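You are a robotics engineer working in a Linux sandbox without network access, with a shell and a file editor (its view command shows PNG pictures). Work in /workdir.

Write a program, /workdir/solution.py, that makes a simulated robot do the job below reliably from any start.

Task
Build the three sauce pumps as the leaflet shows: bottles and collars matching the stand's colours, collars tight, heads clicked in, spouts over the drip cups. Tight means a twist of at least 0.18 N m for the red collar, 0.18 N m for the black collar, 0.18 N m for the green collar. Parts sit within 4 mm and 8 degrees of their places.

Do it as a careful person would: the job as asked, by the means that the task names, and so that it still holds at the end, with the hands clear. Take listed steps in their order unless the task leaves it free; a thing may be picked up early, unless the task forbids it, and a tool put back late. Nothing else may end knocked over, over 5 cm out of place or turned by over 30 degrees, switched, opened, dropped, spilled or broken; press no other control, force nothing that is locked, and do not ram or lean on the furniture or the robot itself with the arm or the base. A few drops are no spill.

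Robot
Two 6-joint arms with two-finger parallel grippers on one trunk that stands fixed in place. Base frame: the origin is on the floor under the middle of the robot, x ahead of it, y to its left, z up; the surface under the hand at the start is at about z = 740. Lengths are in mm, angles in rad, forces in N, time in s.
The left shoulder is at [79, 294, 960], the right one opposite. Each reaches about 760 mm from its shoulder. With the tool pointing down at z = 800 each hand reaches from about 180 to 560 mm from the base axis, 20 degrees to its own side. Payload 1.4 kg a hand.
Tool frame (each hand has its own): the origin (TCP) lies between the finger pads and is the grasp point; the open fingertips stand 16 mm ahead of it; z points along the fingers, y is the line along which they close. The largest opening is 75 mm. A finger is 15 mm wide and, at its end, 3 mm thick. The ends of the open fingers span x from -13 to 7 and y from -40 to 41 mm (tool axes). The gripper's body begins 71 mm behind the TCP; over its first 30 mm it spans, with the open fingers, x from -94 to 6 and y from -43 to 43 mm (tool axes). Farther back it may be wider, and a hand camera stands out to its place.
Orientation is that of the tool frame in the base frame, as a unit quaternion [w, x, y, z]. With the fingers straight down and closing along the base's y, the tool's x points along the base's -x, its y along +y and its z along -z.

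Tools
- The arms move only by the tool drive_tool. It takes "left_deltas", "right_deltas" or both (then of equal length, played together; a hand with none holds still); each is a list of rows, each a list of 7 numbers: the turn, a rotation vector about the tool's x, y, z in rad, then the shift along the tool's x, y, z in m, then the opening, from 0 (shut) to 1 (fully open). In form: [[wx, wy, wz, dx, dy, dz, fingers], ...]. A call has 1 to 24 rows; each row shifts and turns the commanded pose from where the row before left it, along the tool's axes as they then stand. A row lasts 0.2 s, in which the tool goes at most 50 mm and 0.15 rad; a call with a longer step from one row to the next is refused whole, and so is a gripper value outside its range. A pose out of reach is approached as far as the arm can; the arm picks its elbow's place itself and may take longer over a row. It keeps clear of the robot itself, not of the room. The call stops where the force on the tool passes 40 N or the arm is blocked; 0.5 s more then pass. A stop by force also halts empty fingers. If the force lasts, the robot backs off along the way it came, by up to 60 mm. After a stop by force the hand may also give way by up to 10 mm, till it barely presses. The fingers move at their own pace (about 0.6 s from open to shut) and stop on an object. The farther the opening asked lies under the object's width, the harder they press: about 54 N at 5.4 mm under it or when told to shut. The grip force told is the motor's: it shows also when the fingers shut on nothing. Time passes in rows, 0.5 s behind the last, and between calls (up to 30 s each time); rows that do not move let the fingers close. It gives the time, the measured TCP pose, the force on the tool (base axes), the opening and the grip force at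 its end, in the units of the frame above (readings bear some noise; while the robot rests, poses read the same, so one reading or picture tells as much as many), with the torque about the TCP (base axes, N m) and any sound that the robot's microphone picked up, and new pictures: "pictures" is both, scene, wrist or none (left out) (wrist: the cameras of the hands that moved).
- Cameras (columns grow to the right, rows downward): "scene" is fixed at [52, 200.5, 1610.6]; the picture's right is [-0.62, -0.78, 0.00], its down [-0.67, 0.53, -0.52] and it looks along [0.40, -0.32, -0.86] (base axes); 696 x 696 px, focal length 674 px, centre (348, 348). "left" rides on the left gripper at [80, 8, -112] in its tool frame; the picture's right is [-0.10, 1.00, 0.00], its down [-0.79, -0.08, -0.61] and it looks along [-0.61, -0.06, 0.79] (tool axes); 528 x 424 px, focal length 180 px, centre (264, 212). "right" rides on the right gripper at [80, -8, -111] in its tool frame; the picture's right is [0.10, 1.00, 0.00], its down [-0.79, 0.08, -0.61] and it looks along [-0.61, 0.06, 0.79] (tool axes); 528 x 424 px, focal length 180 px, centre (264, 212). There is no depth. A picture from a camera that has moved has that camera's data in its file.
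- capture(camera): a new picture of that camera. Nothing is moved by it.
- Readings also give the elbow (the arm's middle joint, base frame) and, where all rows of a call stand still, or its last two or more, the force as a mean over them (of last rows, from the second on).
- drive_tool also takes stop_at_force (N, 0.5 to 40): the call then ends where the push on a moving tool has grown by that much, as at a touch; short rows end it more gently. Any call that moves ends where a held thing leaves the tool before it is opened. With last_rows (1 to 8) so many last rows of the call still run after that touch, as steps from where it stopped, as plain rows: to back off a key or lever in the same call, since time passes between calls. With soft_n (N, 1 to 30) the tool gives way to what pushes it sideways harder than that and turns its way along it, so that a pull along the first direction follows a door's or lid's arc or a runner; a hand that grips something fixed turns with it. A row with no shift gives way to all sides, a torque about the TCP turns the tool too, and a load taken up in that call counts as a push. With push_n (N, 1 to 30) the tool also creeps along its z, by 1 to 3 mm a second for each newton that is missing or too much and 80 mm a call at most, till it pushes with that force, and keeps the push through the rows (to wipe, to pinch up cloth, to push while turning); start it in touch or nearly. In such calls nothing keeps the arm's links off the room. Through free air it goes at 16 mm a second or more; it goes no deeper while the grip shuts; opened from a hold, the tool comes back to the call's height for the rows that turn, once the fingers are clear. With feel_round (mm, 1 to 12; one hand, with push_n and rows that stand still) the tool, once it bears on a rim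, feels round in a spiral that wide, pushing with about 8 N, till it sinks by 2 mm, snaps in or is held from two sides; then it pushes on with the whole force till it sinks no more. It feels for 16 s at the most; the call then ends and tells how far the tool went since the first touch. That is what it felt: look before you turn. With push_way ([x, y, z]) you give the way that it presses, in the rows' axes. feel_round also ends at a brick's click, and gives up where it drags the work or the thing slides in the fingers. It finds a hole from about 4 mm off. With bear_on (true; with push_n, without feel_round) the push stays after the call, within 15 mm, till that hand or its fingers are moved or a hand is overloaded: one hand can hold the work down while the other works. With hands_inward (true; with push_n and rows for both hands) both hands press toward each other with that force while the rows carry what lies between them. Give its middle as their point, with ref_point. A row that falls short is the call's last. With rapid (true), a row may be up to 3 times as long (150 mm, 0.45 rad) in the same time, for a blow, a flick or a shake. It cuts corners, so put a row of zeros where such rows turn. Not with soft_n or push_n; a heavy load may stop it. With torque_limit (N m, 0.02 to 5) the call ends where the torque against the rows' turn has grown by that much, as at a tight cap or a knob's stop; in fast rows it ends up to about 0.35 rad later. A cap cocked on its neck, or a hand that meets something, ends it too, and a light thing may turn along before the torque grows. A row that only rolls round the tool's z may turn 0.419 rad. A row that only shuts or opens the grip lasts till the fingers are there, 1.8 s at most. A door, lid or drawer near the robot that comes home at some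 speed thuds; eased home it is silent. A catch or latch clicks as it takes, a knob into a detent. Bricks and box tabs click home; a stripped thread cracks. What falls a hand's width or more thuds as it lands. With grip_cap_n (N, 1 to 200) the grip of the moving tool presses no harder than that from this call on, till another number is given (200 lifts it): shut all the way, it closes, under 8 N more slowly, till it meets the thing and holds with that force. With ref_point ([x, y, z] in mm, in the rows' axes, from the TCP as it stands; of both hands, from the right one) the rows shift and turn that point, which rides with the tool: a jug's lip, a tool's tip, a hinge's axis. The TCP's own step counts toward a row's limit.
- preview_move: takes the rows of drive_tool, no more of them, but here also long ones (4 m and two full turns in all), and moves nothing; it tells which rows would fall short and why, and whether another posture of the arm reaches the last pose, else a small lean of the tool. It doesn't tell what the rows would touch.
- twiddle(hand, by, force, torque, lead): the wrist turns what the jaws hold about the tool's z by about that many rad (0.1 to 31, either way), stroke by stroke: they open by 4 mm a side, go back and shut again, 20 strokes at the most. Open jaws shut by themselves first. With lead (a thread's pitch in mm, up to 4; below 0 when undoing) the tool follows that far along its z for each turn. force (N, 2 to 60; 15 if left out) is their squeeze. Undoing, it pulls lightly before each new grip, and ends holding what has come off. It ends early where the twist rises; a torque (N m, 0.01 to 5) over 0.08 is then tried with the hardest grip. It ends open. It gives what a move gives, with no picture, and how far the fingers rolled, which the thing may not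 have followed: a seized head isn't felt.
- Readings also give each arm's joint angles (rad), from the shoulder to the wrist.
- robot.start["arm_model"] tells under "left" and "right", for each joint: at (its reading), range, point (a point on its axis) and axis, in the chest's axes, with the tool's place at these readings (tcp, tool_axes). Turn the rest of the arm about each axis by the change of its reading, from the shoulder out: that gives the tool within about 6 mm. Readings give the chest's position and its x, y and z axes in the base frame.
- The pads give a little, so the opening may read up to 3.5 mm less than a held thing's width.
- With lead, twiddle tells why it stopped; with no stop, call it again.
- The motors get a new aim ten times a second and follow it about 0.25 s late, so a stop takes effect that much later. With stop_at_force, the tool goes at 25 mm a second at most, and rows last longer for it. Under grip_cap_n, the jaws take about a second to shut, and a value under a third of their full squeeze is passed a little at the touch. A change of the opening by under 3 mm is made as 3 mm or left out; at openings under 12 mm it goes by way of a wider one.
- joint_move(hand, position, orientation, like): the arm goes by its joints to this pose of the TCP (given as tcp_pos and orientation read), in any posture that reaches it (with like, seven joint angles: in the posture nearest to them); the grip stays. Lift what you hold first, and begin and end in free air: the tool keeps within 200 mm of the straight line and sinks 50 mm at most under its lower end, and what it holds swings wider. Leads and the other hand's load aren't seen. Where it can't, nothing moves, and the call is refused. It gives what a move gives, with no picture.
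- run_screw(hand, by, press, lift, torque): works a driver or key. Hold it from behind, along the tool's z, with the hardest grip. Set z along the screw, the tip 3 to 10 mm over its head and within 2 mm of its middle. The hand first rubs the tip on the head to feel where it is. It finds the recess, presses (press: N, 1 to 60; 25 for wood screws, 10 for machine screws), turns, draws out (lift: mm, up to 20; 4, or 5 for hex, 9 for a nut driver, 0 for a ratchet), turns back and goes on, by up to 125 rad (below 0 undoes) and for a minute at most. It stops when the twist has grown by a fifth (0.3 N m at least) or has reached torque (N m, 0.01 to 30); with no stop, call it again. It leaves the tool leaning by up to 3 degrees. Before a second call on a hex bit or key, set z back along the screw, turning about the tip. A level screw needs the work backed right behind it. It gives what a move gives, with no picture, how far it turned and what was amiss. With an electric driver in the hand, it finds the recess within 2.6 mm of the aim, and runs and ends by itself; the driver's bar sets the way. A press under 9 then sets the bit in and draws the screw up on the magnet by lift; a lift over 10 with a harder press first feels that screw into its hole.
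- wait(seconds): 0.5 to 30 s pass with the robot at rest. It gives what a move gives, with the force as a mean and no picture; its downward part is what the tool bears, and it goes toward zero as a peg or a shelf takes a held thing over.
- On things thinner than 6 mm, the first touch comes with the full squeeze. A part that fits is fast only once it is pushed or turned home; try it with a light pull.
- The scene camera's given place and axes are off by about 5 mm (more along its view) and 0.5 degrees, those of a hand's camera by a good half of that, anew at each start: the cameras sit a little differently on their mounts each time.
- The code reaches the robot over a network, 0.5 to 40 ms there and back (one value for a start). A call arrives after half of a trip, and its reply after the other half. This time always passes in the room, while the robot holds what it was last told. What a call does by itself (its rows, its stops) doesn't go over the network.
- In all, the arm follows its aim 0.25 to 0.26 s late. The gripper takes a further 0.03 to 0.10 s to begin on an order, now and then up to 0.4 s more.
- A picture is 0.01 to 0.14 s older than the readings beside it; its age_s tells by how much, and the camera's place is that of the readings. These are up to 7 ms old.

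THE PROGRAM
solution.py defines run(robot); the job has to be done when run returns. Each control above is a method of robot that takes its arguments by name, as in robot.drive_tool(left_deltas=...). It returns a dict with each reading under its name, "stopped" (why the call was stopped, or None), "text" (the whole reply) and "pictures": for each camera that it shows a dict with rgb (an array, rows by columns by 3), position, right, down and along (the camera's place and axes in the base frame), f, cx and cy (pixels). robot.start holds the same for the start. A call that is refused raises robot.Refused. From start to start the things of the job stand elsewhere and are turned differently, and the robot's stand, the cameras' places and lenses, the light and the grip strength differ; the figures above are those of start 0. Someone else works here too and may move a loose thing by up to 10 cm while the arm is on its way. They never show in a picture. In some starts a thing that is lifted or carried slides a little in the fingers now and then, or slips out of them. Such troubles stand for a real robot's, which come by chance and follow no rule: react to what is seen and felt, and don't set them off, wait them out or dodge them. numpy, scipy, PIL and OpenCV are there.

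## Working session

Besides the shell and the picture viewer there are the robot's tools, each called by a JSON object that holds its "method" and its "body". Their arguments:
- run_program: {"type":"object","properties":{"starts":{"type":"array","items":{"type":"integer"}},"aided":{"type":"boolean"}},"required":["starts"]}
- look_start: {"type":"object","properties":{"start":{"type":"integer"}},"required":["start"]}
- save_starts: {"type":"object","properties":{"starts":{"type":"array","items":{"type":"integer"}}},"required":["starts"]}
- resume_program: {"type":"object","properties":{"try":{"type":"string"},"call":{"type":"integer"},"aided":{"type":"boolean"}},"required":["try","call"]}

Start 0 reads:
time: 0.0
left_tcp_pos: [345.0, 193.2, 971.1]
left_orientation: [0.002, 0.002, 1.0, 0.001]
left_wrist_force: [-1.1, -0.2, 0.0]
left_wrist_torque: [0.01, -0.03, -0.02]
left_opening: 75.0
left_grasp_force: 0.1
left_joint angles: [0.316, 0.281, 0.0, 1.538, 1.319, 1.574, 0.312]
left_elbow: [148.8, 271.0, 1214.0]
right_tcp_pos: [277.5, -439.5, 969.4]
right_orientation: [-0.003, 0.0, 1.0, -0.004]
right_wrist_force: [-0.4, -0.1, 0.0]
right_wrist_torque: [-0.01, 0.01, -0.02]
right_opening: 75.0
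right_grasp_force: 0.1
right_joint angles: [-0.485, 0.094, 0.0, 1.768, 1.281, 1.58, -0.485]
right_elbow: [100.2, -321.0, 1222.9]
chest position: [-0.0, -0.2, 960.0]
chest axes: [[1.0, 0.0004, 0.0], [-0.0004, 1.0, 0.0], [0.0, 0.0, 1.0]]
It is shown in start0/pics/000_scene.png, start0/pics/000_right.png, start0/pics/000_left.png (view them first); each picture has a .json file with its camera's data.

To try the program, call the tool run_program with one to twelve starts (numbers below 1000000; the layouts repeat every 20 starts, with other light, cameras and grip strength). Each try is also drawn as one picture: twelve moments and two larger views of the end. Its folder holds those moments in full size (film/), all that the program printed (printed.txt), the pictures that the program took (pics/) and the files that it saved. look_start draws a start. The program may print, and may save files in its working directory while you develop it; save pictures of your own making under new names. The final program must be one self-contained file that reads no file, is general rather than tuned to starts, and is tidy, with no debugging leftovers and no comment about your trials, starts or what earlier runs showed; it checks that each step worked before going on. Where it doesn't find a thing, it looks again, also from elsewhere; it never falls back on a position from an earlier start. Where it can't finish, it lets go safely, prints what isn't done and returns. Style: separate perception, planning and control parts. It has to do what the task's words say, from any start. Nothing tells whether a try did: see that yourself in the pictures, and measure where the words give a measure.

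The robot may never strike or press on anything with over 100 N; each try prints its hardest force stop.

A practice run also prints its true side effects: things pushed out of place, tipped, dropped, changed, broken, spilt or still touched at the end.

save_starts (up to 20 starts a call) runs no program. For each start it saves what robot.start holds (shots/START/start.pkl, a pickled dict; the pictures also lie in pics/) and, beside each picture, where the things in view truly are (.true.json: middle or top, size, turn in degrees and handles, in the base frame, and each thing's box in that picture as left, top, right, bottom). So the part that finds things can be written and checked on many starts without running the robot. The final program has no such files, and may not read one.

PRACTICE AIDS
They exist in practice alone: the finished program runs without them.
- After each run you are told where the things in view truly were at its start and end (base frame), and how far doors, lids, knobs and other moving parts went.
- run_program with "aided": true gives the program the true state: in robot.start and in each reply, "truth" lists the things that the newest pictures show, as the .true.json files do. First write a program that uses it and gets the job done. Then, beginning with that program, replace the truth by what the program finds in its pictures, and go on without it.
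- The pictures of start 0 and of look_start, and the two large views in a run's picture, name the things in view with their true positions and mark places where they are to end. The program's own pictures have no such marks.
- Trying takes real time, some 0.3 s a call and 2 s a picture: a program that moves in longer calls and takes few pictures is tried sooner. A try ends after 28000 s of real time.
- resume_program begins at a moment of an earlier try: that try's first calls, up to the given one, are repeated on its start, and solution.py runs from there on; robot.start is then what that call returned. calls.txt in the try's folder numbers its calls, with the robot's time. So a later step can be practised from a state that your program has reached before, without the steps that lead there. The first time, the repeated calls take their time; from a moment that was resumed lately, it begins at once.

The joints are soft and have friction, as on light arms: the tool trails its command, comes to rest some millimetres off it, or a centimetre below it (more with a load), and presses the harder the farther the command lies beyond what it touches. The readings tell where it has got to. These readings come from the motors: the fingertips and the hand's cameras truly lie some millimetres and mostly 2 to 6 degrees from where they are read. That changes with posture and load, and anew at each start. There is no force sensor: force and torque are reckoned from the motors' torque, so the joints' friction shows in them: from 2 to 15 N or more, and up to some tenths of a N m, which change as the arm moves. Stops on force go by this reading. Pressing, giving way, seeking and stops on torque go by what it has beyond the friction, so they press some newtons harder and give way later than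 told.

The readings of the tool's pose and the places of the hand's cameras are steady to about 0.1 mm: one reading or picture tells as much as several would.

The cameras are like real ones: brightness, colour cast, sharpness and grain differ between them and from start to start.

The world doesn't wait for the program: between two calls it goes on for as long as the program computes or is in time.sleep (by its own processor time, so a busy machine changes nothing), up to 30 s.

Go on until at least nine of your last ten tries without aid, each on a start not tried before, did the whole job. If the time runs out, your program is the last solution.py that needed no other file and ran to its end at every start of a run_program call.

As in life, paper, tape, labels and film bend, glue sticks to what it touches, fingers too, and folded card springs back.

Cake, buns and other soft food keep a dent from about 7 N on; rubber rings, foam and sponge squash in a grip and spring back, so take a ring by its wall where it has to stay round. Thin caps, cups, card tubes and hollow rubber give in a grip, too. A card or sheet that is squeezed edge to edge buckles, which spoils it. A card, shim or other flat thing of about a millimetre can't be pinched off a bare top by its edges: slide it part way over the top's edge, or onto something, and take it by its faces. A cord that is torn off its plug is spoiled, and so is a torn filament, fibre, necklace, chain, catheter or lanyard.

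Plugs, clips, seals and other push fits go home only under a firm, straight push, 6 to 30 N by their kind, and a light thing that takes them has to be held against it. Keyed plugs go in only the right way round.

```bash
cd /workdir; ls -laR . | head -50; nproc; free -g; python3 -V; pip list 2>/dev/null
```

```text
.:
total 16
drwxr-xr-x  4 agent agent 4096 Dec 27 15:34 .
drwxr-xr-x 22 root  root  4096 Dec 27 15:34 ..
drwxr-xr-x  2 agent agent 4096 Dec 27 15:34 pics
drwxr-xr-x  3 agent agent 4096 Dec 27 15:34 start0

./pics:
total 8
drwxr-xr-x 2 agent agent 4096 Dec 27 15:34 .
drwxr-xr-x 4 agent agent 4096 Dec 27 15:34 ..

./start0:
total 12
drwxr-xr-x 3 agent agent 4096 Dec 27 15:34 .
drwxr-xr-x 4 agent agent 4096 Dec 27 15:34 ..
drwxr-xr-x 2 agent agent 4096 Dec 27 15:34 pics

./start0/pics:
total 1272
drwxr-xr-x 2 agent agent   4096 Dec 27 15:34 .
drwxr-xr-x 3 agent agent   4096 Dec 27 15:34 ..
-rw-r--r-- 1 agent agent    197 Jan  1  1970 000_left.json
-rw-r--r-- 1 agent agent 287647 Jan  1  1970 000_left.png
-rw-r--r-- 1 agent agent    197 Jan  1  1970 000_right.json
-rw-r--r-- 1 agent agent 311858 Jan  1  1970 000_right.png
-rw-r--r-- 1 agent agent    195 Jan  1  1970 000_scene.json
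-rw-r--r-- 1 agent agent 673495 Jan  1  1970 000_scene.png
2
               total        used        free      shared  buff/cache   available
Mem:               3           0           3           0           0           3
Swap:              0           0           0
Python 3.13.15
```

View /workdir/start0/pics/000_scene.png

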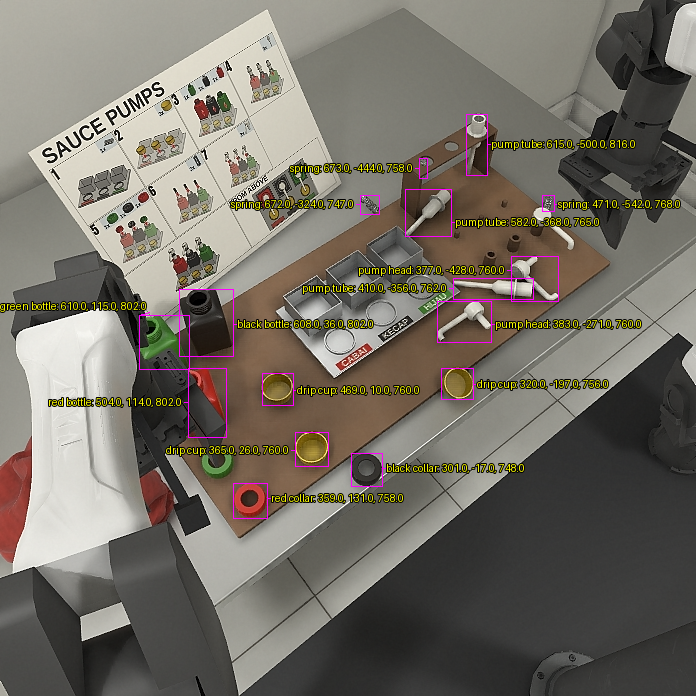

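View /workdir/start0/pics/000_right.png

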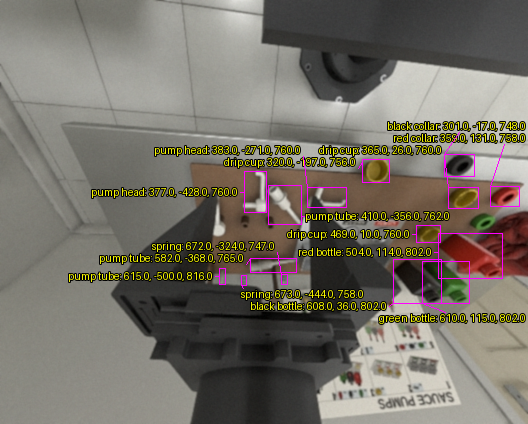

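View /workdir/start0/pics/000_left.png

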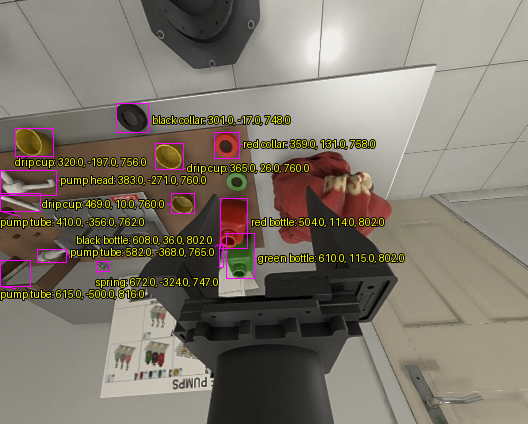

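{"method": "save_starts", "body": {"starts": [0,1,2,3,4,5,6,7,8,9,10,11,12,13,14,15,16,17,18,19]}}

```text
shots/0: start.pkl, pics/000_scene.true.json, pics/000_right.true.json, pics/000_left.true.json
shots/1: start.pkl, pics/000_scene.true.json, pics/000_right.true.json, pics/000_left.true.json
shots/2: start.pkl, pics/000_scene.true.json, pics/000_right.true.json, pics/000_left.true.json
shots/3: start.pkl, pics/000_scene.true.json, pics/000_right.true.json, pics/000_left.true.json
shots/4: start.pkl, pics/000_scene.true.json, pics/000_right.true.json, pics/000_left.true.json
shots/5: start.pkl, pics/000_scene.true.json, pics/000_right.true.json, pics/000_left.true.json
shots/6: start.pkl, pics/000_scene.true.json, pics/000_right.true.json, pics/000_left.true.json
shots/7: start.pkl, pics/000_scene.true.json, pics/000_right.true.json, pics/000_left.true.json
shots/8: start.pkl, pics/000_scene.true.json, pics/000_right.true.json, pics/000_left.true.json
shots/9: start.pkl, pics/000_scene.true.json, pics/000_right.true.json, pics/000_left.true.json
shots/10: start.pkl, pics/000_scene.true.json, pics/000_right.true.json, pics/000_left.true.json
shots/11: start.pkl, pics/000_scene.true.json, pics/000_right.true.json, pics/000_left.true.json
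shots/12: start.pkl, pics/000_scene.true.json, pics/000_right.true.json, pics/000_left.true.json
shots/13: start.pkl, pics/000_scene.true.json, pics/000_right.true.json, pics/000_left.true.json
shots/14: start.pkl, pics/000_scene.true.json, pics/000_right.true.json, pics/000_left.true.json
shots/15: start.pkl, pics/000_scene.true.json, pics/000_right.true.json, pics/000_left.true.json
shots/16: start.pkl, pics/000_scene.true.json, pics/000_right.true.json, pics/000_left.true.json
shots/17: start.pkl, pics/000_scene.true.json, pics/000_right.true.json, pics/000_left.true.json
shots/18: start.pkl, pics/000_scene.true.json, pics/000_right.true.json, pics/000_left.true.json
shots/19: start.pkl, pics/000_scene.true.json, pics/000_right.true.json, pics/000_left.true.json
```

```bash
cd /workdir; cat start0/pics/*.json; ls -R shots | head -40; python3 -c "
import numpy, scipy, cv2, PIL; print(numpy.__version__, scipy.__version__, cv2.__version__, PIL.__version__)"; python3 -c "import torch"; python3 -c "import matplotlib"; python3 -c "import numba"; python3 -c "import sklearn"; which gcc g++ cc clang
```

```text
{"position": [265.6, 201.2, 1083.1], "right": [0.0994, 0.9951, 0.0027], "down": [0.7847, -0.0801, 0.6147], "along": [0.6119, -0.0589, -0.7888], "f": 180.2, "cx": 264.0, "cy": 212.0, "age_s": 0.047}{"position": [198.5, -447.1, 1081.0], "right": [-0.0988, 0.9951, -0.0056], "down": [0.7911, 0.0819, 0.6061], "along": [0.6036, 0.0554, -0.7954], "f": 180.2, "cx": 264.0, "cy": 212.0, "age_s": 0.03}{"position": [52.0, 200.5, 1610.6], "right": [-0.623, -0.7822, 0.0], "down": [-0.6701, 0.5337, -0.5159], "along": [0.4036, -0.3214, -0.8566], "f": 673.8, "cx": 348.0, "cy": 348.0, "age_s": 0.065}shots:
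0
1
10
11
12
13
14
15
16
17
18
19
2
3
4
5
6
7
8
9

shots/0:
pics
start.pkl

shots/0/pics:
000_left.json
000_left.png
000_left.true.json
000_right.json
000_right.png
000_right.true.json
000_scene.json
000_scene.png
000_scene.true.json

shots/1:
pics
start.pkl
2.3.5 1.16.1 4.12.0 12.3.0Traceback (most recent call last):
  File "<string>", line 1, in <module>
    import torch
ModuleNotFoundError: No module named 'torch'
Traceback (most recent call last):
  File "<string>", line 1, in <module>
    import matplotlib
ModuleNotFoundError: No module named 'matplotlib'
Traceback (most recent call last):
  File "<string>", line 1, in <module>
    import numba
ModuleNotFoundError: No module named 'numba'
Traceback (most recent call last):
  File "<string>", line 1, in <module>
    import sklearn
ModuleNotFoundError: No module named 'sklearn'
which: no gcc in (/usr/local/sbin:/usr/local/bin:/usr/sbin:/usr/bin:/sbin:/bin)
which: no g++ in (/usr/local/sbin:/usr/local/bin:/usr/sbin:/usr/bin:/sbin:/bin)
which: no cc in (/usr/local/sbin:/usr/local/bin:/usr/sbin:/usr/bin:/sbin:/bin)
which: no clang in (/usr/local/sbin:/usr/local/bin:/usr/sbin:/usr/bin:/sbin:/bin)
```

```bash
cd /workdir; cat shots/0/pics/000_scene.true.json; python3 -c "
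import pickle
s=pickle.load(open('shots/0/start.pkl','rb'))
for k,v in s.items():
    if k=='pictures':
        for c,p in v.items(): print(c,{a:(b.shape if hasattr(b,'shape') and a=='rgb' else b) for a,b in p.items()})
    else: print(k,repr(v))
"
python3 -c "
from PIL import Image
im=Image.open('/workdir/shots/0/pics/000_scene.png')
im.crop((10,0,360,330)).resize((1400,1320),Image.LANCZOS).save('/tmp/a.png')
im.crop((130,90,620,540)).resize((1470,1350),Image.LANCZOS).save('/tmp/b.png')
"
```

```text
{"time_s": 0.0, "things": [{"name": "red bottle", "centre": [504.0, 114.0, 802.0], "size": [55.0, 55.0, 104.0], "yaw": 72.0, "tilt": 0, "foot_top_z": [750.0, 854.0], "box": [188, 368, 226, 437]}, {"name": "pump tube", "centre": [582.0, -368.0, 765.0], "size": [32.0, 32.0, 120.0], "yaw": 13.0, "tilt": 87, "foot_top_z": [746.0, 784.0], "box": [405, 189, 451, 236]}, {"name": "spring", "centre": [673.0, -444.0, 758.0], "size": [14.0, 13.0, 36.0], "yaw": 175.0, "tilt": 0, "foot_top_z": [740.0, 776.0], "box": [419, 158, 427, 178]}, {"name": "drip cup", "centre": [320.0, -197.0, 756.0], "size": [44.0, 44.0, 20.0], "yaw": 167.0, "tilt": 23, "foot_top_z": [737.0, 776.0], "box": [441, 368, 473, 399]}, {"name": "black bottle", "centre": [608.0, 36.0, 802.0], "size": [55.0, 55.0, 104.0], "yaw": 72.0, "tilt": 0, "foot_top_z": [750.0, 854.0], "box": [179, 289, 233, 356]}, {"name": "pump tube", "centre": [410.0, -356.0, 762.0], "size": [32.0, 32.0, 120.0], "yaw": -51.0, "tilt": 82, "foot_top_z": [738.0, 786.0], "box": [453, 278, 533, 299]}, {"name": "spring", "centre": [672.0, -324.0, 747.0], "size": [14.0, 13.0, 36.0], "yaw": -90.0, "tilt": 90, "foot_top_z": [737.0, 756.0], "box": [360, 195, 379, 214]}, {"name": "drip cup", "centre": [469.0, 10.0, 760.0], "size": [44.0, 44.0, 20.0], "yaw":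 178.0, "tilt": 0, "foot_top_z": [750.0, 770.0], "box": [262, 373, 293, 405]}, {"name": "green bottle", "centre": [610.0, 115.0, 802.0], "size": [55.0, 55.0, 104.0], "yaw": -90.0, "tilt": 0, "foot_top_z": [750.0, 854.0], "box": [139, 315, 189, 369]}, {"name": "pump tube", "centre": [615.0, -500.0, 816.0], "size": [32.0, 32.0, 120.0], "yaw": -90.0, "tilt": 0, "foot_top_z": [756.0, 876.0], "box": [466, 114, 487, 175]}, {"name": "spring", "centre": [471.0, -542.0, 768.0], "size": [14.0, 13.0, 36.0], "yaw": -133.0, "tilt": 0, "foot_top_z": [750.0, 786.0], "box": [542, 195, 554, 211]}, {"name": "drip cup", "centre": [365.0, 26.0, 760.0], "size": [44.0, 44.0, 20.0], "yaw": -90.0, "tilt": 0, "foot_top_z": [750.0, 770.0], "box": [295, 432, 328, 466]}, {"name": "red collar", "centre": [359.0, 131.0, 758.0], "size": [42.0, 42.0, 16.0], "yaw": -92.0, "tilt": 0, "foot_top_z": [750.0, 766.0], "box": [233, 483, 267, 518]}, {"name": "pump head", "centre": [377.0, -428.0, 760.0], "size": [28.0, 86.0, 45.0], "yaw": -178.0, "tilt": 90, "foot_top_z": [740.0, 780.0], "box": [511, 256, 558, 301]}, {"name": "black collar", "centre": [301.0, -17.0, 748.0], "size": [42.0, 42.0, 16.0], "yaw": 26.0, "tilt": 0, "foot_top_z": [740.0, 756.0], "box": [351, 453, 382, 486]}, {"name": "pump head", "centre": [383.0, -271.0, 760.0], "size": [28.0, 86.0, 45.0], "yaw": 85.0, "tilt": 90, "foot_top_z": [740.0, 780.0], "box": [437, 301, 491, 342]}]}stopped None
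text 'time: 0.0\nleft_tcp_pos: [345.0, 193.2, 971.1]\nleft_orientation: [0.002, 0.002, 1.0, 0.001]\nleft_wrist_force: [-1.1, -0.2, 0.0]\nleft_wrist_torque: [0.01, -0.03, -0.02]\nleft_opening: 75.0\nleft_grasp_force: 0.1\nleft_joint angles: [0.316, 0.281, 0.0, 1.538, 1.319, 1.574, 0.312]\nleft_elbow: [148.8, 271.0, 1214.0]\nright_tcp_pos: [277.5, -439.5, 969.4]\nright_orientation: [-0.003, 0.0, 1.0, -0.004]\nright_wrist_force: [-0.4, -0.1, 0.0]\nright_wrist_torque: [-0.01, 0.01, -0.02]\nright_opening: 75.0\nright_grasp_force: 0.1\nright_joint angles: [-0.485, 0.094, 0.0, 1.768, 1.281, 1.58, -0.485]\nright_elbow: [100.2, -321.0, 1222.9]\nchest position: [-0.0, -0.2, 960.0]\nchest axes: [[1.0, 0.0004, 0.0], [-0.0004, 1.0, 0.0], [0.0, 0.0, 1.0]]'
time 0.0
left_tcp_pos [345.0, 193.2, 971.1]
left_orientation [0.002, 0.002, 1.0, 0.001]
left_wrist_force [-1.1, -0.2, 0.0]
left_wrist_torque [0.01, -0.03, -0.02]
left_opening 75.0
left_grasp_force 0.1
left_joint angles [0.316, 0.281, 0.0, 1.538, 1.319, 1.574, 0.312]
left_elbow [148.8, 271.0, 1214.0]
right_tcp_pos [277.5, -439.5, 969.4]
right_orientation [-0.003, 0.0, 1.0, -0.004]
right_wrist_force [-0.4, -0.1, 0.0]
right_wrist_torque [-0.01, 0.01, -0.02]
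right_opening 75.0
right_grasp_force 0.1
right_joint angles [-0.485, 0.094, 0.0, 1.768, 1.281, 1.58, -0.485]
right_elbow [100.2, -321.0, 1222.9]
chest position [-0.0, -0.2, 960.0]
chest axes [[1.0, 0.0004, 0.0], [-0.0004, 1.0, 0.0], [0.0, 0.0, 1.0]]
scene {'position': array([  52. ,  200.5, 1610.6]), 'right': array([-0.623 , -0.7822,  0.    ]), 'down': array([-0.6701,  0.5337, -0.5159]), 'along': array([ 0.4036, -0.3214, -0.8566]), 'f': 673.8, 'cx': 348.0, 'cy': 348.0, 'age_s': 0.065, 'rgb': (696, 696, 3)}
right {'position': array([ 198.5, -447.1, 1081. ]), 'right': array([-0.0988,  0.9951, -0.0056]), 'down': array([0.7911, 0.0819, 0.6061]), 'along': array([ 0.6036,  0.0554, -0.7954]), 'f': 180.2, 'cx': 264.0, 'cy': 212.0, 'age_s': 0.03, 'rgb': (424, 528, 3)}
left {'position': array([ 265.6,  201.2, 1083.1]), 'right': array([0.0994, 0.9951, 0.0027]), 'down': array([ 0.7847, -0.0801,  0.6147]), 'along': array([ 0.6119, -0.0589, -0.7888]), 'f': 180.2, 'cx': 264.0, 'cy': 212.0, 'age_s': 0.047, 'rgb': (424, 528, 3)}
arm_model {'left': {'at': [0.31573, 0.28135, 0.0, 1.53764, 1.31999, 1.57394, 0.31259], 'range': [[-2.58309, 3.01942], [-1.53589, 2.05949], [0.0, 0.0], [0.03491, 3.05433], [-1.53589, 1.53589], [0.03491, 3.10669], [-2.05949, 2.05949]], 'point': [[60.0, 300.0, -40.9], [79.0, 293.8, 0.0], [79.0, 293.8, 0.0], [148.7, 271.0, 253.6], [388.4, 192.7, 251.6], [426.2, 180.4, 177.7], [388.8, 192.7, 142.3]], 'axis': [[0.0, 0.0, -1.0], [0.3105, 0.9506, 0.0], [0.0, 0.0, 0.0], [0.3105, 0.9506, 0.0], [0.3105, 0.9506, 0.0], [0.9506, -0.3105, 0.0026], [-0.0035, -0.0021, 1.0]], 'slides': [False, False, False, False, False, False, False], 'tcp': [345.2, 193.1, 11.2], 'tool_axes': [[-1.0, 0.0032, -0.0035], [0.0032, 1.0, 0.0021], [0.0035, 0.0021, -1.0]]}, 'right': {'at': [-0.4852, 0.09495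, 0.0, 1.76889, 1.28055, 1.58005, -0.48538], 'range': [[-2.58309, 3.01942], [-1.53589, 2.05949], [0.0, 0.0], [0.03491, 3.05433], [-1.53589, 1.53589], [0.03491, 3.10669], [-2.05949, 2.05949]], 'point': [[60.0, -300.0, -40.9], [77.7, -309.3, 0.0], [77.7, -309.3, 0.0], [99.8, -321.0, 262.8], [322.6, -438.5, 249.5], [357.4, -456.8, 175.4], [322.2, -438.6, 140.2]], 'axis': [[0.0, 0.0, 1.0], [0.4664, 0.8845, 0.0], [0.0, 0.0, 0.0], [0.4664, 0.8845, 0.0], [0.4664, 0.8845, 0.0], [-0.8845, 0.4664, 0.0027], [-0.0067, -0.0069, -1.0]], 'slides': [False, False, False, False, False, False, False], 'tcp': [277.4, -439.6, 9.5], 'tool_axes': [[-1.0, -0.0002, 0.0067], [-0.0002, 1.0, -0.0069], [-0.0067, -0.0069, -1.0]]}}
```

View /tmp/a.png

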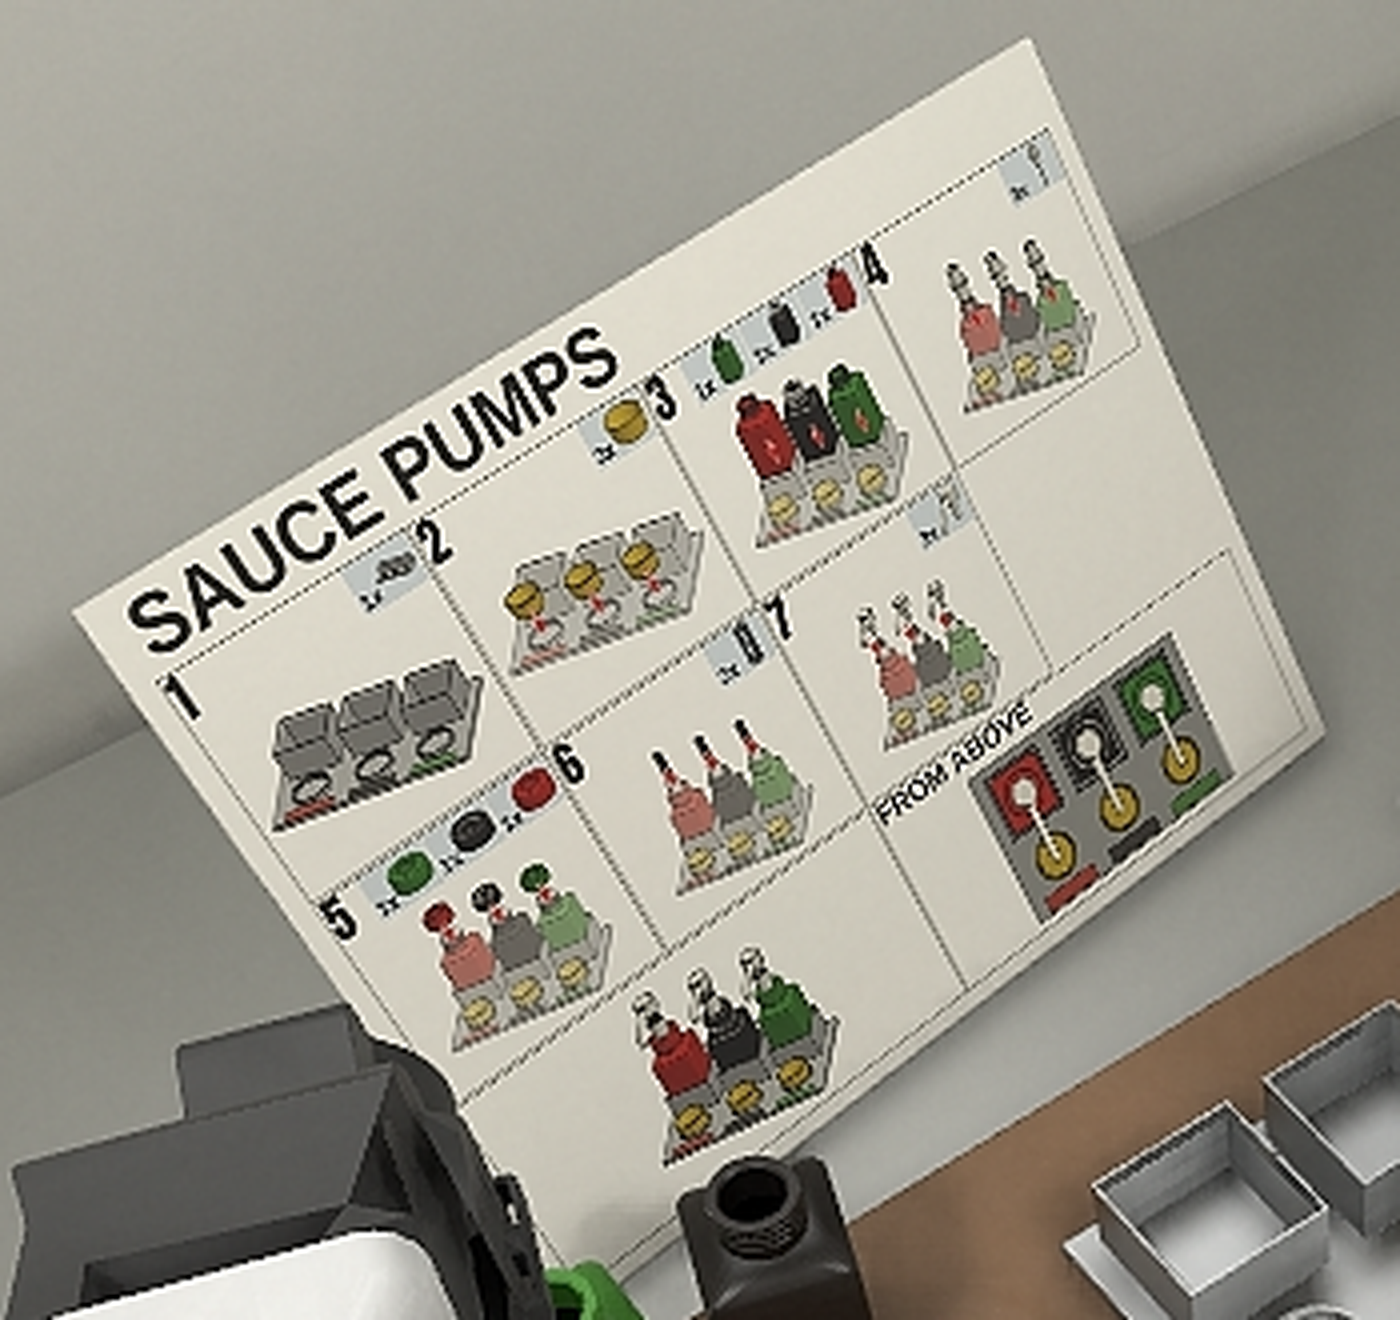

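View /tmp/b.png

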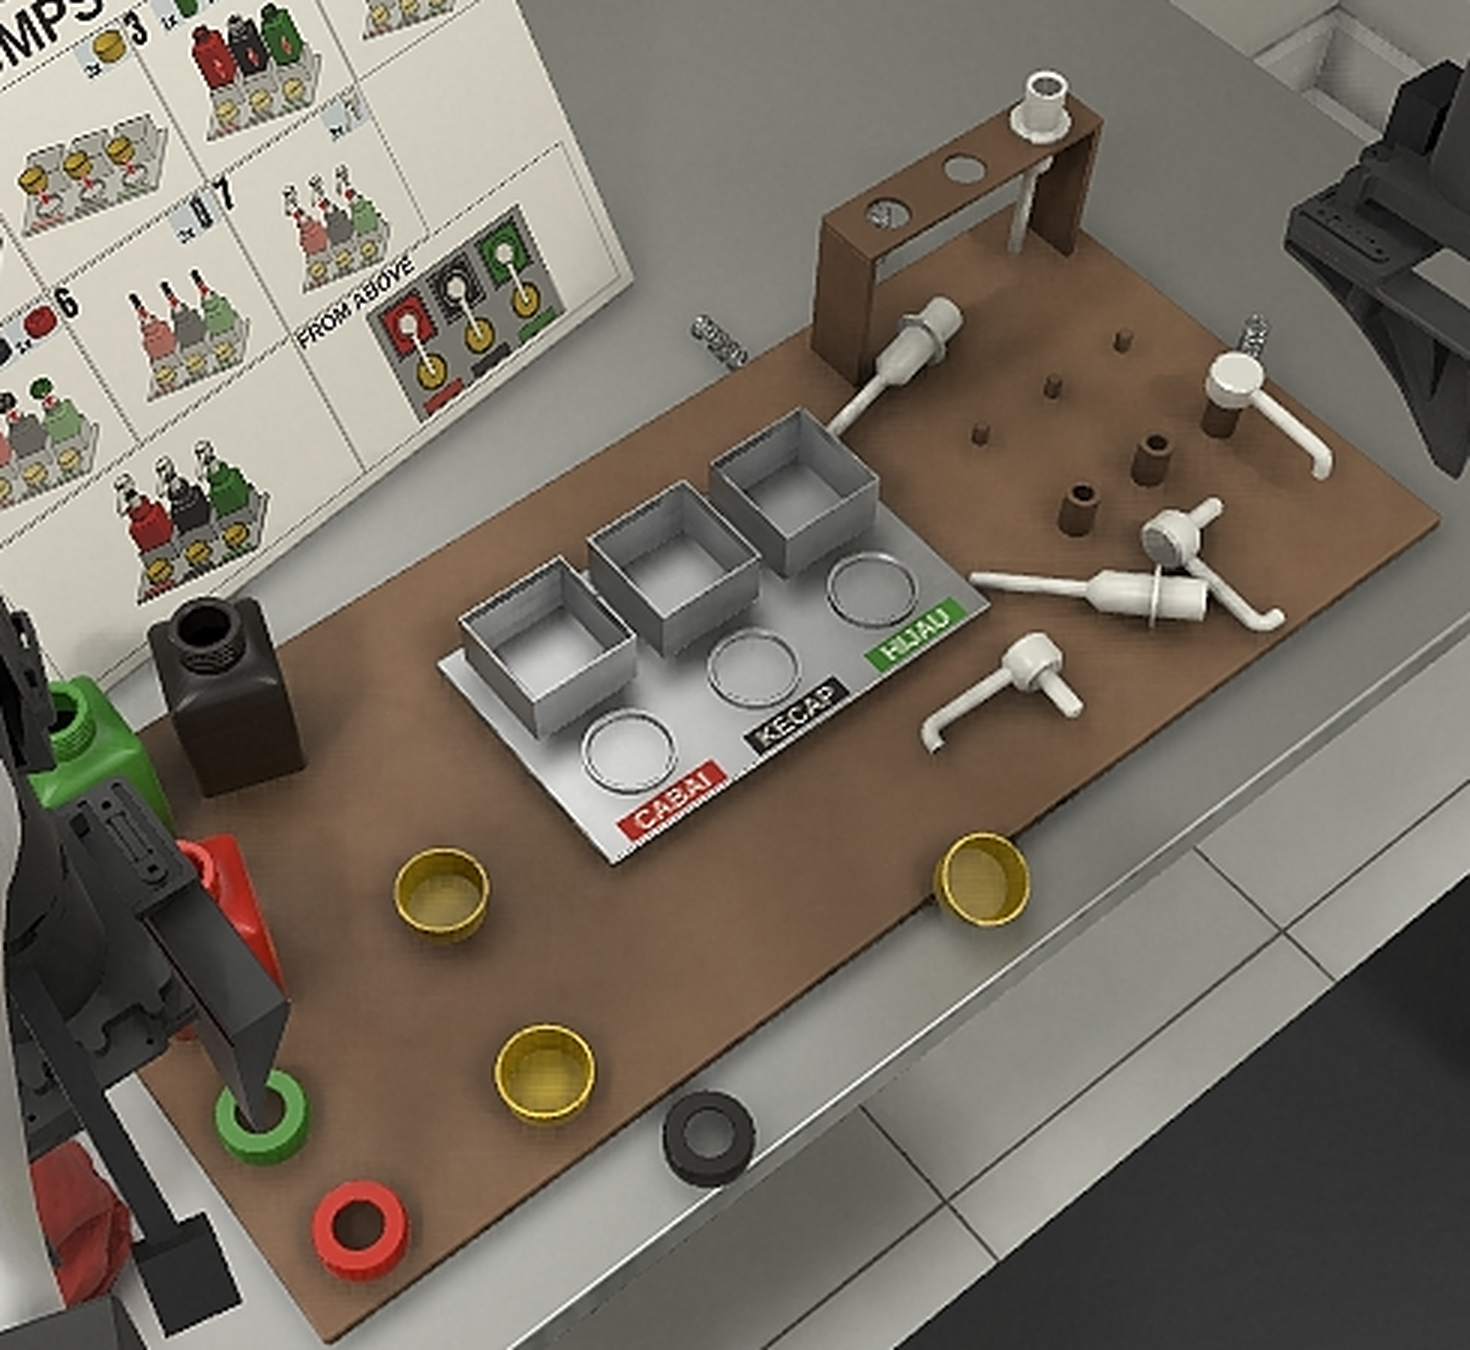

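```bash
cd /workdir; python3 -c "
from PIL import Image, ImageDraw
for k in range(5):
    M=Image.new('RGB',(1392,1392))
    for j in range(4):
        s=k*4+j
        im=Image.open(f'shots/{s}/pics/000_scene.png').convert('RGB')
        ImageDraw.Draw(im).text((5,5),str(s),fill=(255,0,0))
        M.paste(im,((j%2)*696,(j//2)*696))
    M.save(f'/tmp/m{k}.png')
"
python3 - <<'E'
import json
for s in range(20):
    th={}
    for c in ['scene','left','right']:
        for t in json.load(open(f'/workdir/shots/{s}/pics/000_{c}.true.json'))['things']:
            th[(t['name'],tuple(t['centre']))]=t
    print('---',s, json.load(open(f'/workdir/shots/{s}/pics/000_scene.json'))['position'], len(th))
    print('; '.join(f"{k[0]} {[int(x) for x in k[1]]} y{int(t['yaw'])} t{t['tilt']}" for k,t in sorted(th.items())))
E
```

```text
--- 0 [52.0, 200.5, 1610.6] 16
black bottle [608, 36, 802] y72 t0; black collar [301, -17, 748] y26 t0; drip cup [320, -197, 756] y167 t23; drip cup [365, 26, 760] y-90 t0; drip cup [469, 10, 760] y178 t0; green bottle [610, 115, 802] y-90 t0; pump head [377, -428, 760] y-178 t90; pump head [383, -271, 760] y85 t90; pump tube [410, -356, 762] y-51 t82; pump tube [582, -368, 765] y13 t87; pump tube [615, -500, 816] y-90 t0; red bottle [504, 114, 802] y72 t0; red collar [359, 131, 758] y-92 t0; spring [471, -542, 768] y-133 t0; spring [672, -324, 747] y-90 t90; spring [673, -444, 758] y175 t0
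--- 1 [-48.0, -943.1, 1418.5] 16
black bottle [600, -8, 802] y-99 t0; black collar [471, 8, 758] y105 t0; drip cup [321, -38, 757] y-165 t25; drip cup [324, 85, 758] y168 t33; drip cup [491, -67, 760] y-12 t0; green bottle [624, 89, 802] y156 t0; pump head [421, -495, 773] y-90 t2; pump head [421, -440, 773] y-90 t2; pump tube [370, -384, 762] y-108 t82; pump tube [573, -496, 762] y-45 t82; pump tube [642, -593, 762] y-14 t99; red bottle [535, 75, 802] y86 t0; red collar [339, -211, 758] y50 t0; spring [342, -336, 768] y150 t0; spring [343, -435, 768] y5 t0; spring [521, -594, 768] y-123 t0
--- 2 [-1.6, -1136.7, 1544.0] 16
black bottle [579, -11, 802] y94 t0; black collar [317, 164, 758] y12 t0; drip cup [263, 63, 755] y157 t18; drip cup [275, -116, 758] y-102 t33; drip cup [295, -22, 760] y-147 t0; green bottle [547, 108, 802] y175 t0; pump head [316, -237, 760] y91 t90; pump head [400, -330, 760] y-96 t90; pump tube [312, -391, 762] y28 t82; pump tube [524, -357, 761] y112 t83; pump tube [565, -450, 816] y-90 t0; red bottle [466, 60, 802] y14 t0; red collar [380, 40, 758] y-90 t0; spring [368, -535, 758] y135 t0; spring [481, -297, 768] y-173 t0; spring [565, -246, 768] y-33 t0
--- 3 [307.0, 40.3, 1852.9] 16
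black bottle [742, 306, 792] y162 t0; black collar [581, 237, 758] y144 t0; drip cup [358, -3, 750] y156 t0; drip cup [397, 79, 760] y-151 t0; drip cup [539, 123, 760] y-171 t0; green bottle [476, 309, 802] y-175 t0; pump head [397, -145, 757] y-124 t90; pump head [467, -241, 760] y-121 t90; pump tube [447, -322, 762] y-45 t82; pump tube [700, -349, 758] y-147 t78; pump tube [726, -140, 751] y-167 t83; red bottle [625, 155, 802] y170 t0; red collar [366, 175, 754] y61 t18; spring [415, -408, 758] y-30 t0; spring [460, -86, 768] y123 t0; spring [718, -286, 758] y101 t0
--- 4 [-137.3, 737.0, 2177.2] 16
black bottle [562, 43, 802] y-28 t0; black collar [412, 191, 758] y174 t0; drip cup [259, -123, 750] y154 t0; drip cup [273, 40, 757] y-103 t28; drip cup [500, 193, 760] y-150 t0; green bottle [673, 142, 767] y5 t90; pump head [302, -247, 760] y110 t90; pump head [332, -368, 760] y-111 t90; pump tube [443, -442, 762] y175 t82; pump tube [520, -380, 762] y41 t82; pump tube [641, -292, 752] y-157 t82; red bottle [478, 79, 802] y-90 t0; red collar [349, 16, 758] y-89 t0; spring [350, -471, 768] y52 t0; spring [363, -294, 768] y-147 t0; spring [498, -299, 768] y34 t0
--- 5 [-129.4, 301.0, 1352.0] 16
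black bottle [576, -58, 802] y159 t0; black collar [331, -152, 758] y35 t0; drip cup [255, -173, 750] y-115 t0; drip cup [303, 2, 760] y-2 t0; drip cup [308, 79, 760] y65 t0; green bottle [569, 91, 802] y21 t0; pump head [297, -514, 755] y-133 t92; pump head [366, -422, 760] y32 t90; pump tube [476, -464, 761] y-29 t83; pump tube [478, -540, 762] y99 t82; pump tube [574, -320, 762] y28 t82; red bottle [443, 9, 802] y-75 t0; red collar [424, -64, 758] y-17 t0; spring [363, -357, 768] y-47 t0; spring [427, -584, 768] y82 t0; spring [578, -270, 768] y110 t0
--- 6 [255.9, 292.5, 1676.3] 16
black bottle [610, 60, 802] y-90 t0; black collar [319, 139, 755] y-116 t20; drip cup [339, -119, 760] y-48 t0; drip cup [354, 24, 760] y11 t0; drip cup [634, -85, 760] y-45 t0; green bottle [723, 156, 767] y179 t90; pump head [338, -197, 754] y106 t90; pump head [638, -244, 760] y-82 t90; pump tube [530, -277, 761] y55 t83; pump tube [556, -391, 762] y103 t82; pump tube [596, -516, 755] y56 t89; red bottle [523, 59, 802] y139 t0; red collar [573, 205, 758] y97 t0; spring [417, -494, 768] y-130 t0; spring [441, -303, 768] y111 t0; spring [681, -418, 758] y24 t0
--- 7 [28.6, 191.4, 1621.7] 16
black bottle [565, 35, 802] y127 t0; black collar [293, -165, 758] y-112 t0; drip cup [263, -66, 755] y66 t18; drip cup [333, -77, 760] y-93 t0; drip cup [376, 57, 760] y114 t0; green bottle [508, 146, 802] y-78 t0; pump head [326, -278, 760] y-179 t90; pump head [375, -386, 760] y-29 t90; pump tube [276, -357, 755] y103 t89; pump tube [517, -467, 762] y32 t83; pump tube [549, -350, 815] y98 t6; red bottle [481, -21, 802] y-9 t0; red collar [293, 15, 758] y42 t0; spring [362, -589, 758] y109 t0; spring [558, -302, 768] y61 t0; spring [611, -392, 758] y75 t0
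--- 8 [-52.7, -966.5, 1886.3] 16
black bottle [601, -18, 802] y72 t0; black collar [464, -73, 758] y18 t0; drip cup [325, -10, 758] y-87 t32; drip cup [365, -180, 760] y-90 t0; drip cup [390, -91, 760] y-19 t0; green bottle [683, 77, 792] y1 t0; pump head [384, -413, 760] y-23 t90; pump head [392, -274, 760] y84 t90; pump tube [615, -550, 816] y-90 t0; pump tube [654, -407, 755] y27 t89; pump tube [664, -247, 752] y-25 t82; red bottle [498, 57, 802] y-103 t0; red collar [349, 55, 758] y-10 t0; spring [405, -364, 768] y25 t0; spring [551, -649, 758] y138 t0; spring [668, -314, 753] y139 t70
--- 9 [178.4, -135.1, 1827.2] 16
black bottle [468, 224, 802] y-26 t0; black collar [312, 137, 758] y-36 t0; drip cup [323, -53, 760] y-131 t0; drip cup [519, 102, 760] y-113 t0; drip cup [581, -3, 760] y-76 t0; green bottle [554, 252, 802] y13 t0; pump head [312, -170, 759] y-177 t90; pump head [341, -349, 760] y64 t90; pump tube [513, -260, 765] y15 t87; pump tube [601, -375, 755] y45 t89; pump tube [607, -148, 755] y167 t89; red bottle [309, 218, 802] y-170 t0; red collar [446, 120, 758] y-152 t0; spring [289, -380, 768] y172 t0; spring [493, -475, 758] y-55 t0; spring [494, -359, 768] y-141 t0
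--- 10 [-19.4, -900.0, 1899.2] 16
black bottle [566, -15, 802] y-85 t0; black collar [349, 106, 758] y-90 t0; drip cup [265, -204, 755] y175 t19; drip cup [272, -52, 757] y-138 t27; drip cup [582, -212, 760] y161 t0; green bottle [638, 79, 792] y-32 t0; pump head [313, -312, 760] y-112 t90; pump head [339, -449, 760] y-65 t90; pump tube [422, -411, 761] y-151 t83; pump tube [599, -579, 758] y-164 t78; pump tube [609, -315, 758] y20 t76; red bottle [465, 10, 802] y-90 t0; red collar [493, -55, 758] y180 t0; spring [364, -375, 768] y-82 t0; spring [446, -509, 768] y54 t0; spring [506, -618, 758] y105 t0
--- 11 [158.0, -165.7, 1783.8] 16
black bottle [559, 122, 802] y95 t0; black collar [587, -38, 758] y116 t0; drip cup [283, 4, 760] y136 t0; drip cup [288, 215, 760] y-121 t0; drip cup [345, 108, 760] y152 t0; green bottle [641, 192, 792] y-73 t0; pump head [292, -148, 758] y157 t90; pump head [315, -341, 759] y-170 t90; pump tube [512, -267, 762] y60 t82; pump tube [578, -103, 761] y123 t91; pump tube [599, -402, 755] y78 t89; red bottle [460, 236, 802] y-48 t0; red collar [444, 151, 758] y-147 t0; spring [322, -440, 768] y94 t0; spring [468, -335, 768] y-134 t0; spring [591, -183, 768] y-176 t0
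--- 12 [343.3, -719.7, 1596.2] 16
black bottle [635, -68, 802] y-98 t0; black collar [305, 7, 748] y-104 t0; drip cup [317, 145, 756] y-29 t20; drip cup [365, -2, 760] y-90 t0; drip cup [635, 56, 760] y-117 t0; green bottle [626, 147, 802] y57 t0; pump head [345, -355, 755] y-140 t92; pump head [568, -400, 760] y-87 t90; pump tube [384, -270, 762] y169 t82; pump tube [615, -450, 816] y-90 t0; pump tube [634, -228, 760] y-54 t80; red bottle [517, 65, 802] y2 t0; red collar [419, 85, 758] y-157 t0; spring [412, -367, 768] y125 t0; spring [455, -321, 768] y-35 t0; spring [554, -484, 768] y-61 t0
--- 13 [103.3, -1206.9, 1695.5] 16
black bottle [667, 137, 799] y-129 t17; black collar [478, 68, 758] y-128 t0; drip cup [318, -99, 756] y109 t21; drip cup [323, 160, 758] y71 t28; drip cup [393, -18, 760] y-81 t0; green bottle [564, 133, 802] y-102 t0; pump head [337, -219, 754] y-154 t78; pump head [375, -375, 760] y136 t90; pump tube [577, -435, 762] y-125 t82; pump tube [630, -549, 760] y97 t90; pump tube [640, -204, 758] y-34 t78; red bottle [607, -10, 802] y-97 t0; red collar [304, 36, 748] y-75 t0; spring [408, -286, 768] y145 t0; spring [496, -590, 758] y-15 t0; spring [563, -340, 768] y178 t0
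--- 14 [127.5, -870.3, 1405.1] 16
black bottle [623, -21, 802] y169 t0; black collar [390, 69, 758] y-10 t0; drip cup [341, 141, 760] y86 t0; drip cup [362, -150, 760] y-9 t0; drip cup [520, -26, 760] y85 t0; green bottle [642, 87, 802] y-92 t0; pump head [322, -392, 755] y140 t90; pump head [440, -415, 760] y12 t90; pump tube [399, -319, 762] y-176 t82; pump tube [440, -367, 762] y116 t82; pump tube [615, -500, 816] y-90 t0; red bottle [520, 116, 802] y149 t0; red collar [384, -53, 758] y116 t0; spring [479, -503, 768] y24 t0; spring [620, -205, 768] y34 t0; spring [661, -459, 758] y114 t0
--- 15 [65.5, -882.5, 1437.5] 16
black bottle [424, 99, 802] y28 t0; black collar [463, 201, 758] y-60 t0; drip cup [257, -123, 750] y-129 t0; drip cup [259, 66, 750] y15 t0; drip cup [341, 16, 760] y-26 t0; green bottle [638, 201, 792] y170 t0; pump head [322, -199, 760] y170 t90; pump head [485, -316, 760] y-38 t90; pump tube [346, -277, 762] y112 t82; pump tube [565, -450, 816] y-90 t0; pump tube [565, -395, 816] y-90 t0; red bottle [548, 156, 802] y59 t0; red collar [300, 141, 758] y37 t0; spring [362, -486, 768] y73 t0; spring [385, -356, 768] y54 t0; spring [611, -409, 758] y-177 t0
--- 16 [121.1, -88.4, 1738.2] 16
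black bottle [642, 92, 792] y15 t0; black collar [252, -67, 748] y-164 t0; drip cup [307, 102, 760] y35 t0; drip cup [315, -130, 760] y-90 t0; drip cup [315, -52, 760] y-90 t0; green bottle [537, 136, 802] y-7 t0; pump head [282, -246, 750] y-112 t93; pump head [371, -390, 773] y-90 t2; pump tube [280, -444, 758] y22 t78; pump tube [531, -444, 761] y-103 t83; pump tube [565, -500, 816] y-90 t0; red bottle [479, 8, 802] y-131 t0; red collar [380, -10, 758] y-90 t0; spring [495, -575, 758] y-131 t0; spring [595, -294, 768] y-139 t0; spring [595, -262, 768] y-104 t0
--- 17 [-55.9, 28.5, 2082.5] 16
black bottle [588, -58, 802] y-100 t0; black collar [380, 113, 758] y-90 t0; drip cup [259, -77, 754] y32 t14; drip cup [294, 40, 760] y-78 t0; drip cup [303, 117, 760] y-141 t0; green bottle [442, 197, 802] y110 t0; green collar [462, 62, 758] y-74 t0; pump head [329, -169, 760] y162 t90; pump head [335, -289, 760] y140 t90; pump tube [419, -365, 762] y-91 t82; pump tube [593, -163, 762] y145 t96; pump tube [605, -484, 800] y32 t0; red bottle [566, 72, 802] y-176 t0; red collar [380, 40, 758] y-90 t0; spring [402, -531, 758] y85 t0; spring [510, -333, 768] y83 t0
--- 18 [-92.0, -1164.7, 2256.7] 16
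black bottle [537, 131, 802] y93 t0; black collar [338, -25, 758] y-51 t0; drip cup [316, 59, 756] y-57 t20; drip cup [378, -178, 760] y75 t0; drip cup [497, 49, 760] y31 t0; green bottle [649, 100, 802] y-83 t0; pump head [345, -470, 754] y87 t89; pump head [549, -471, 760] y-173 t90; pump tube [585, -350, 761] y-16 t83; pump tube [615, -500, 816] y-90 t0; pump tube [636, -303, 760] y135 t90; red bottle [631, -50, 802] y-97 t0; red collar [345, 153, 758] y96 t0; spring [528, -581, 758] y153 t0; spring [636, -260, 768] y161 t0; spring [668, -208, 752] y-76 t70
--- 19 [357.5, -977.6, 1394.6] 16
black bottle [537, 106, 802] y4 t0; black collar [364, 104, 758] y-15 t0; drip cup [303, -26, 750] y-121 t0; drip cup [365, -180, 760] y-90 t0; drip cup [365, -102, 760] y-90 t0; green bottle [687, 23, 796] y-75 t13; pump head [347, -286, 754] y88 t89; pump head [428, -461, 760] y15 t90; pump tube [387, -393, 762] y108 t82; pump tube [499, -511, 765] y58 t88; pump tube [615, -550, 816] y-90 t0; red bottle [517, -35, 802] y123 t0; red collar [616, -66, 758] y-155 t0; spring [395, -237, 768] y-19 t0; spring [576, -454, 768] y81 t0; spring [578, -565, 768] y91 t0
```

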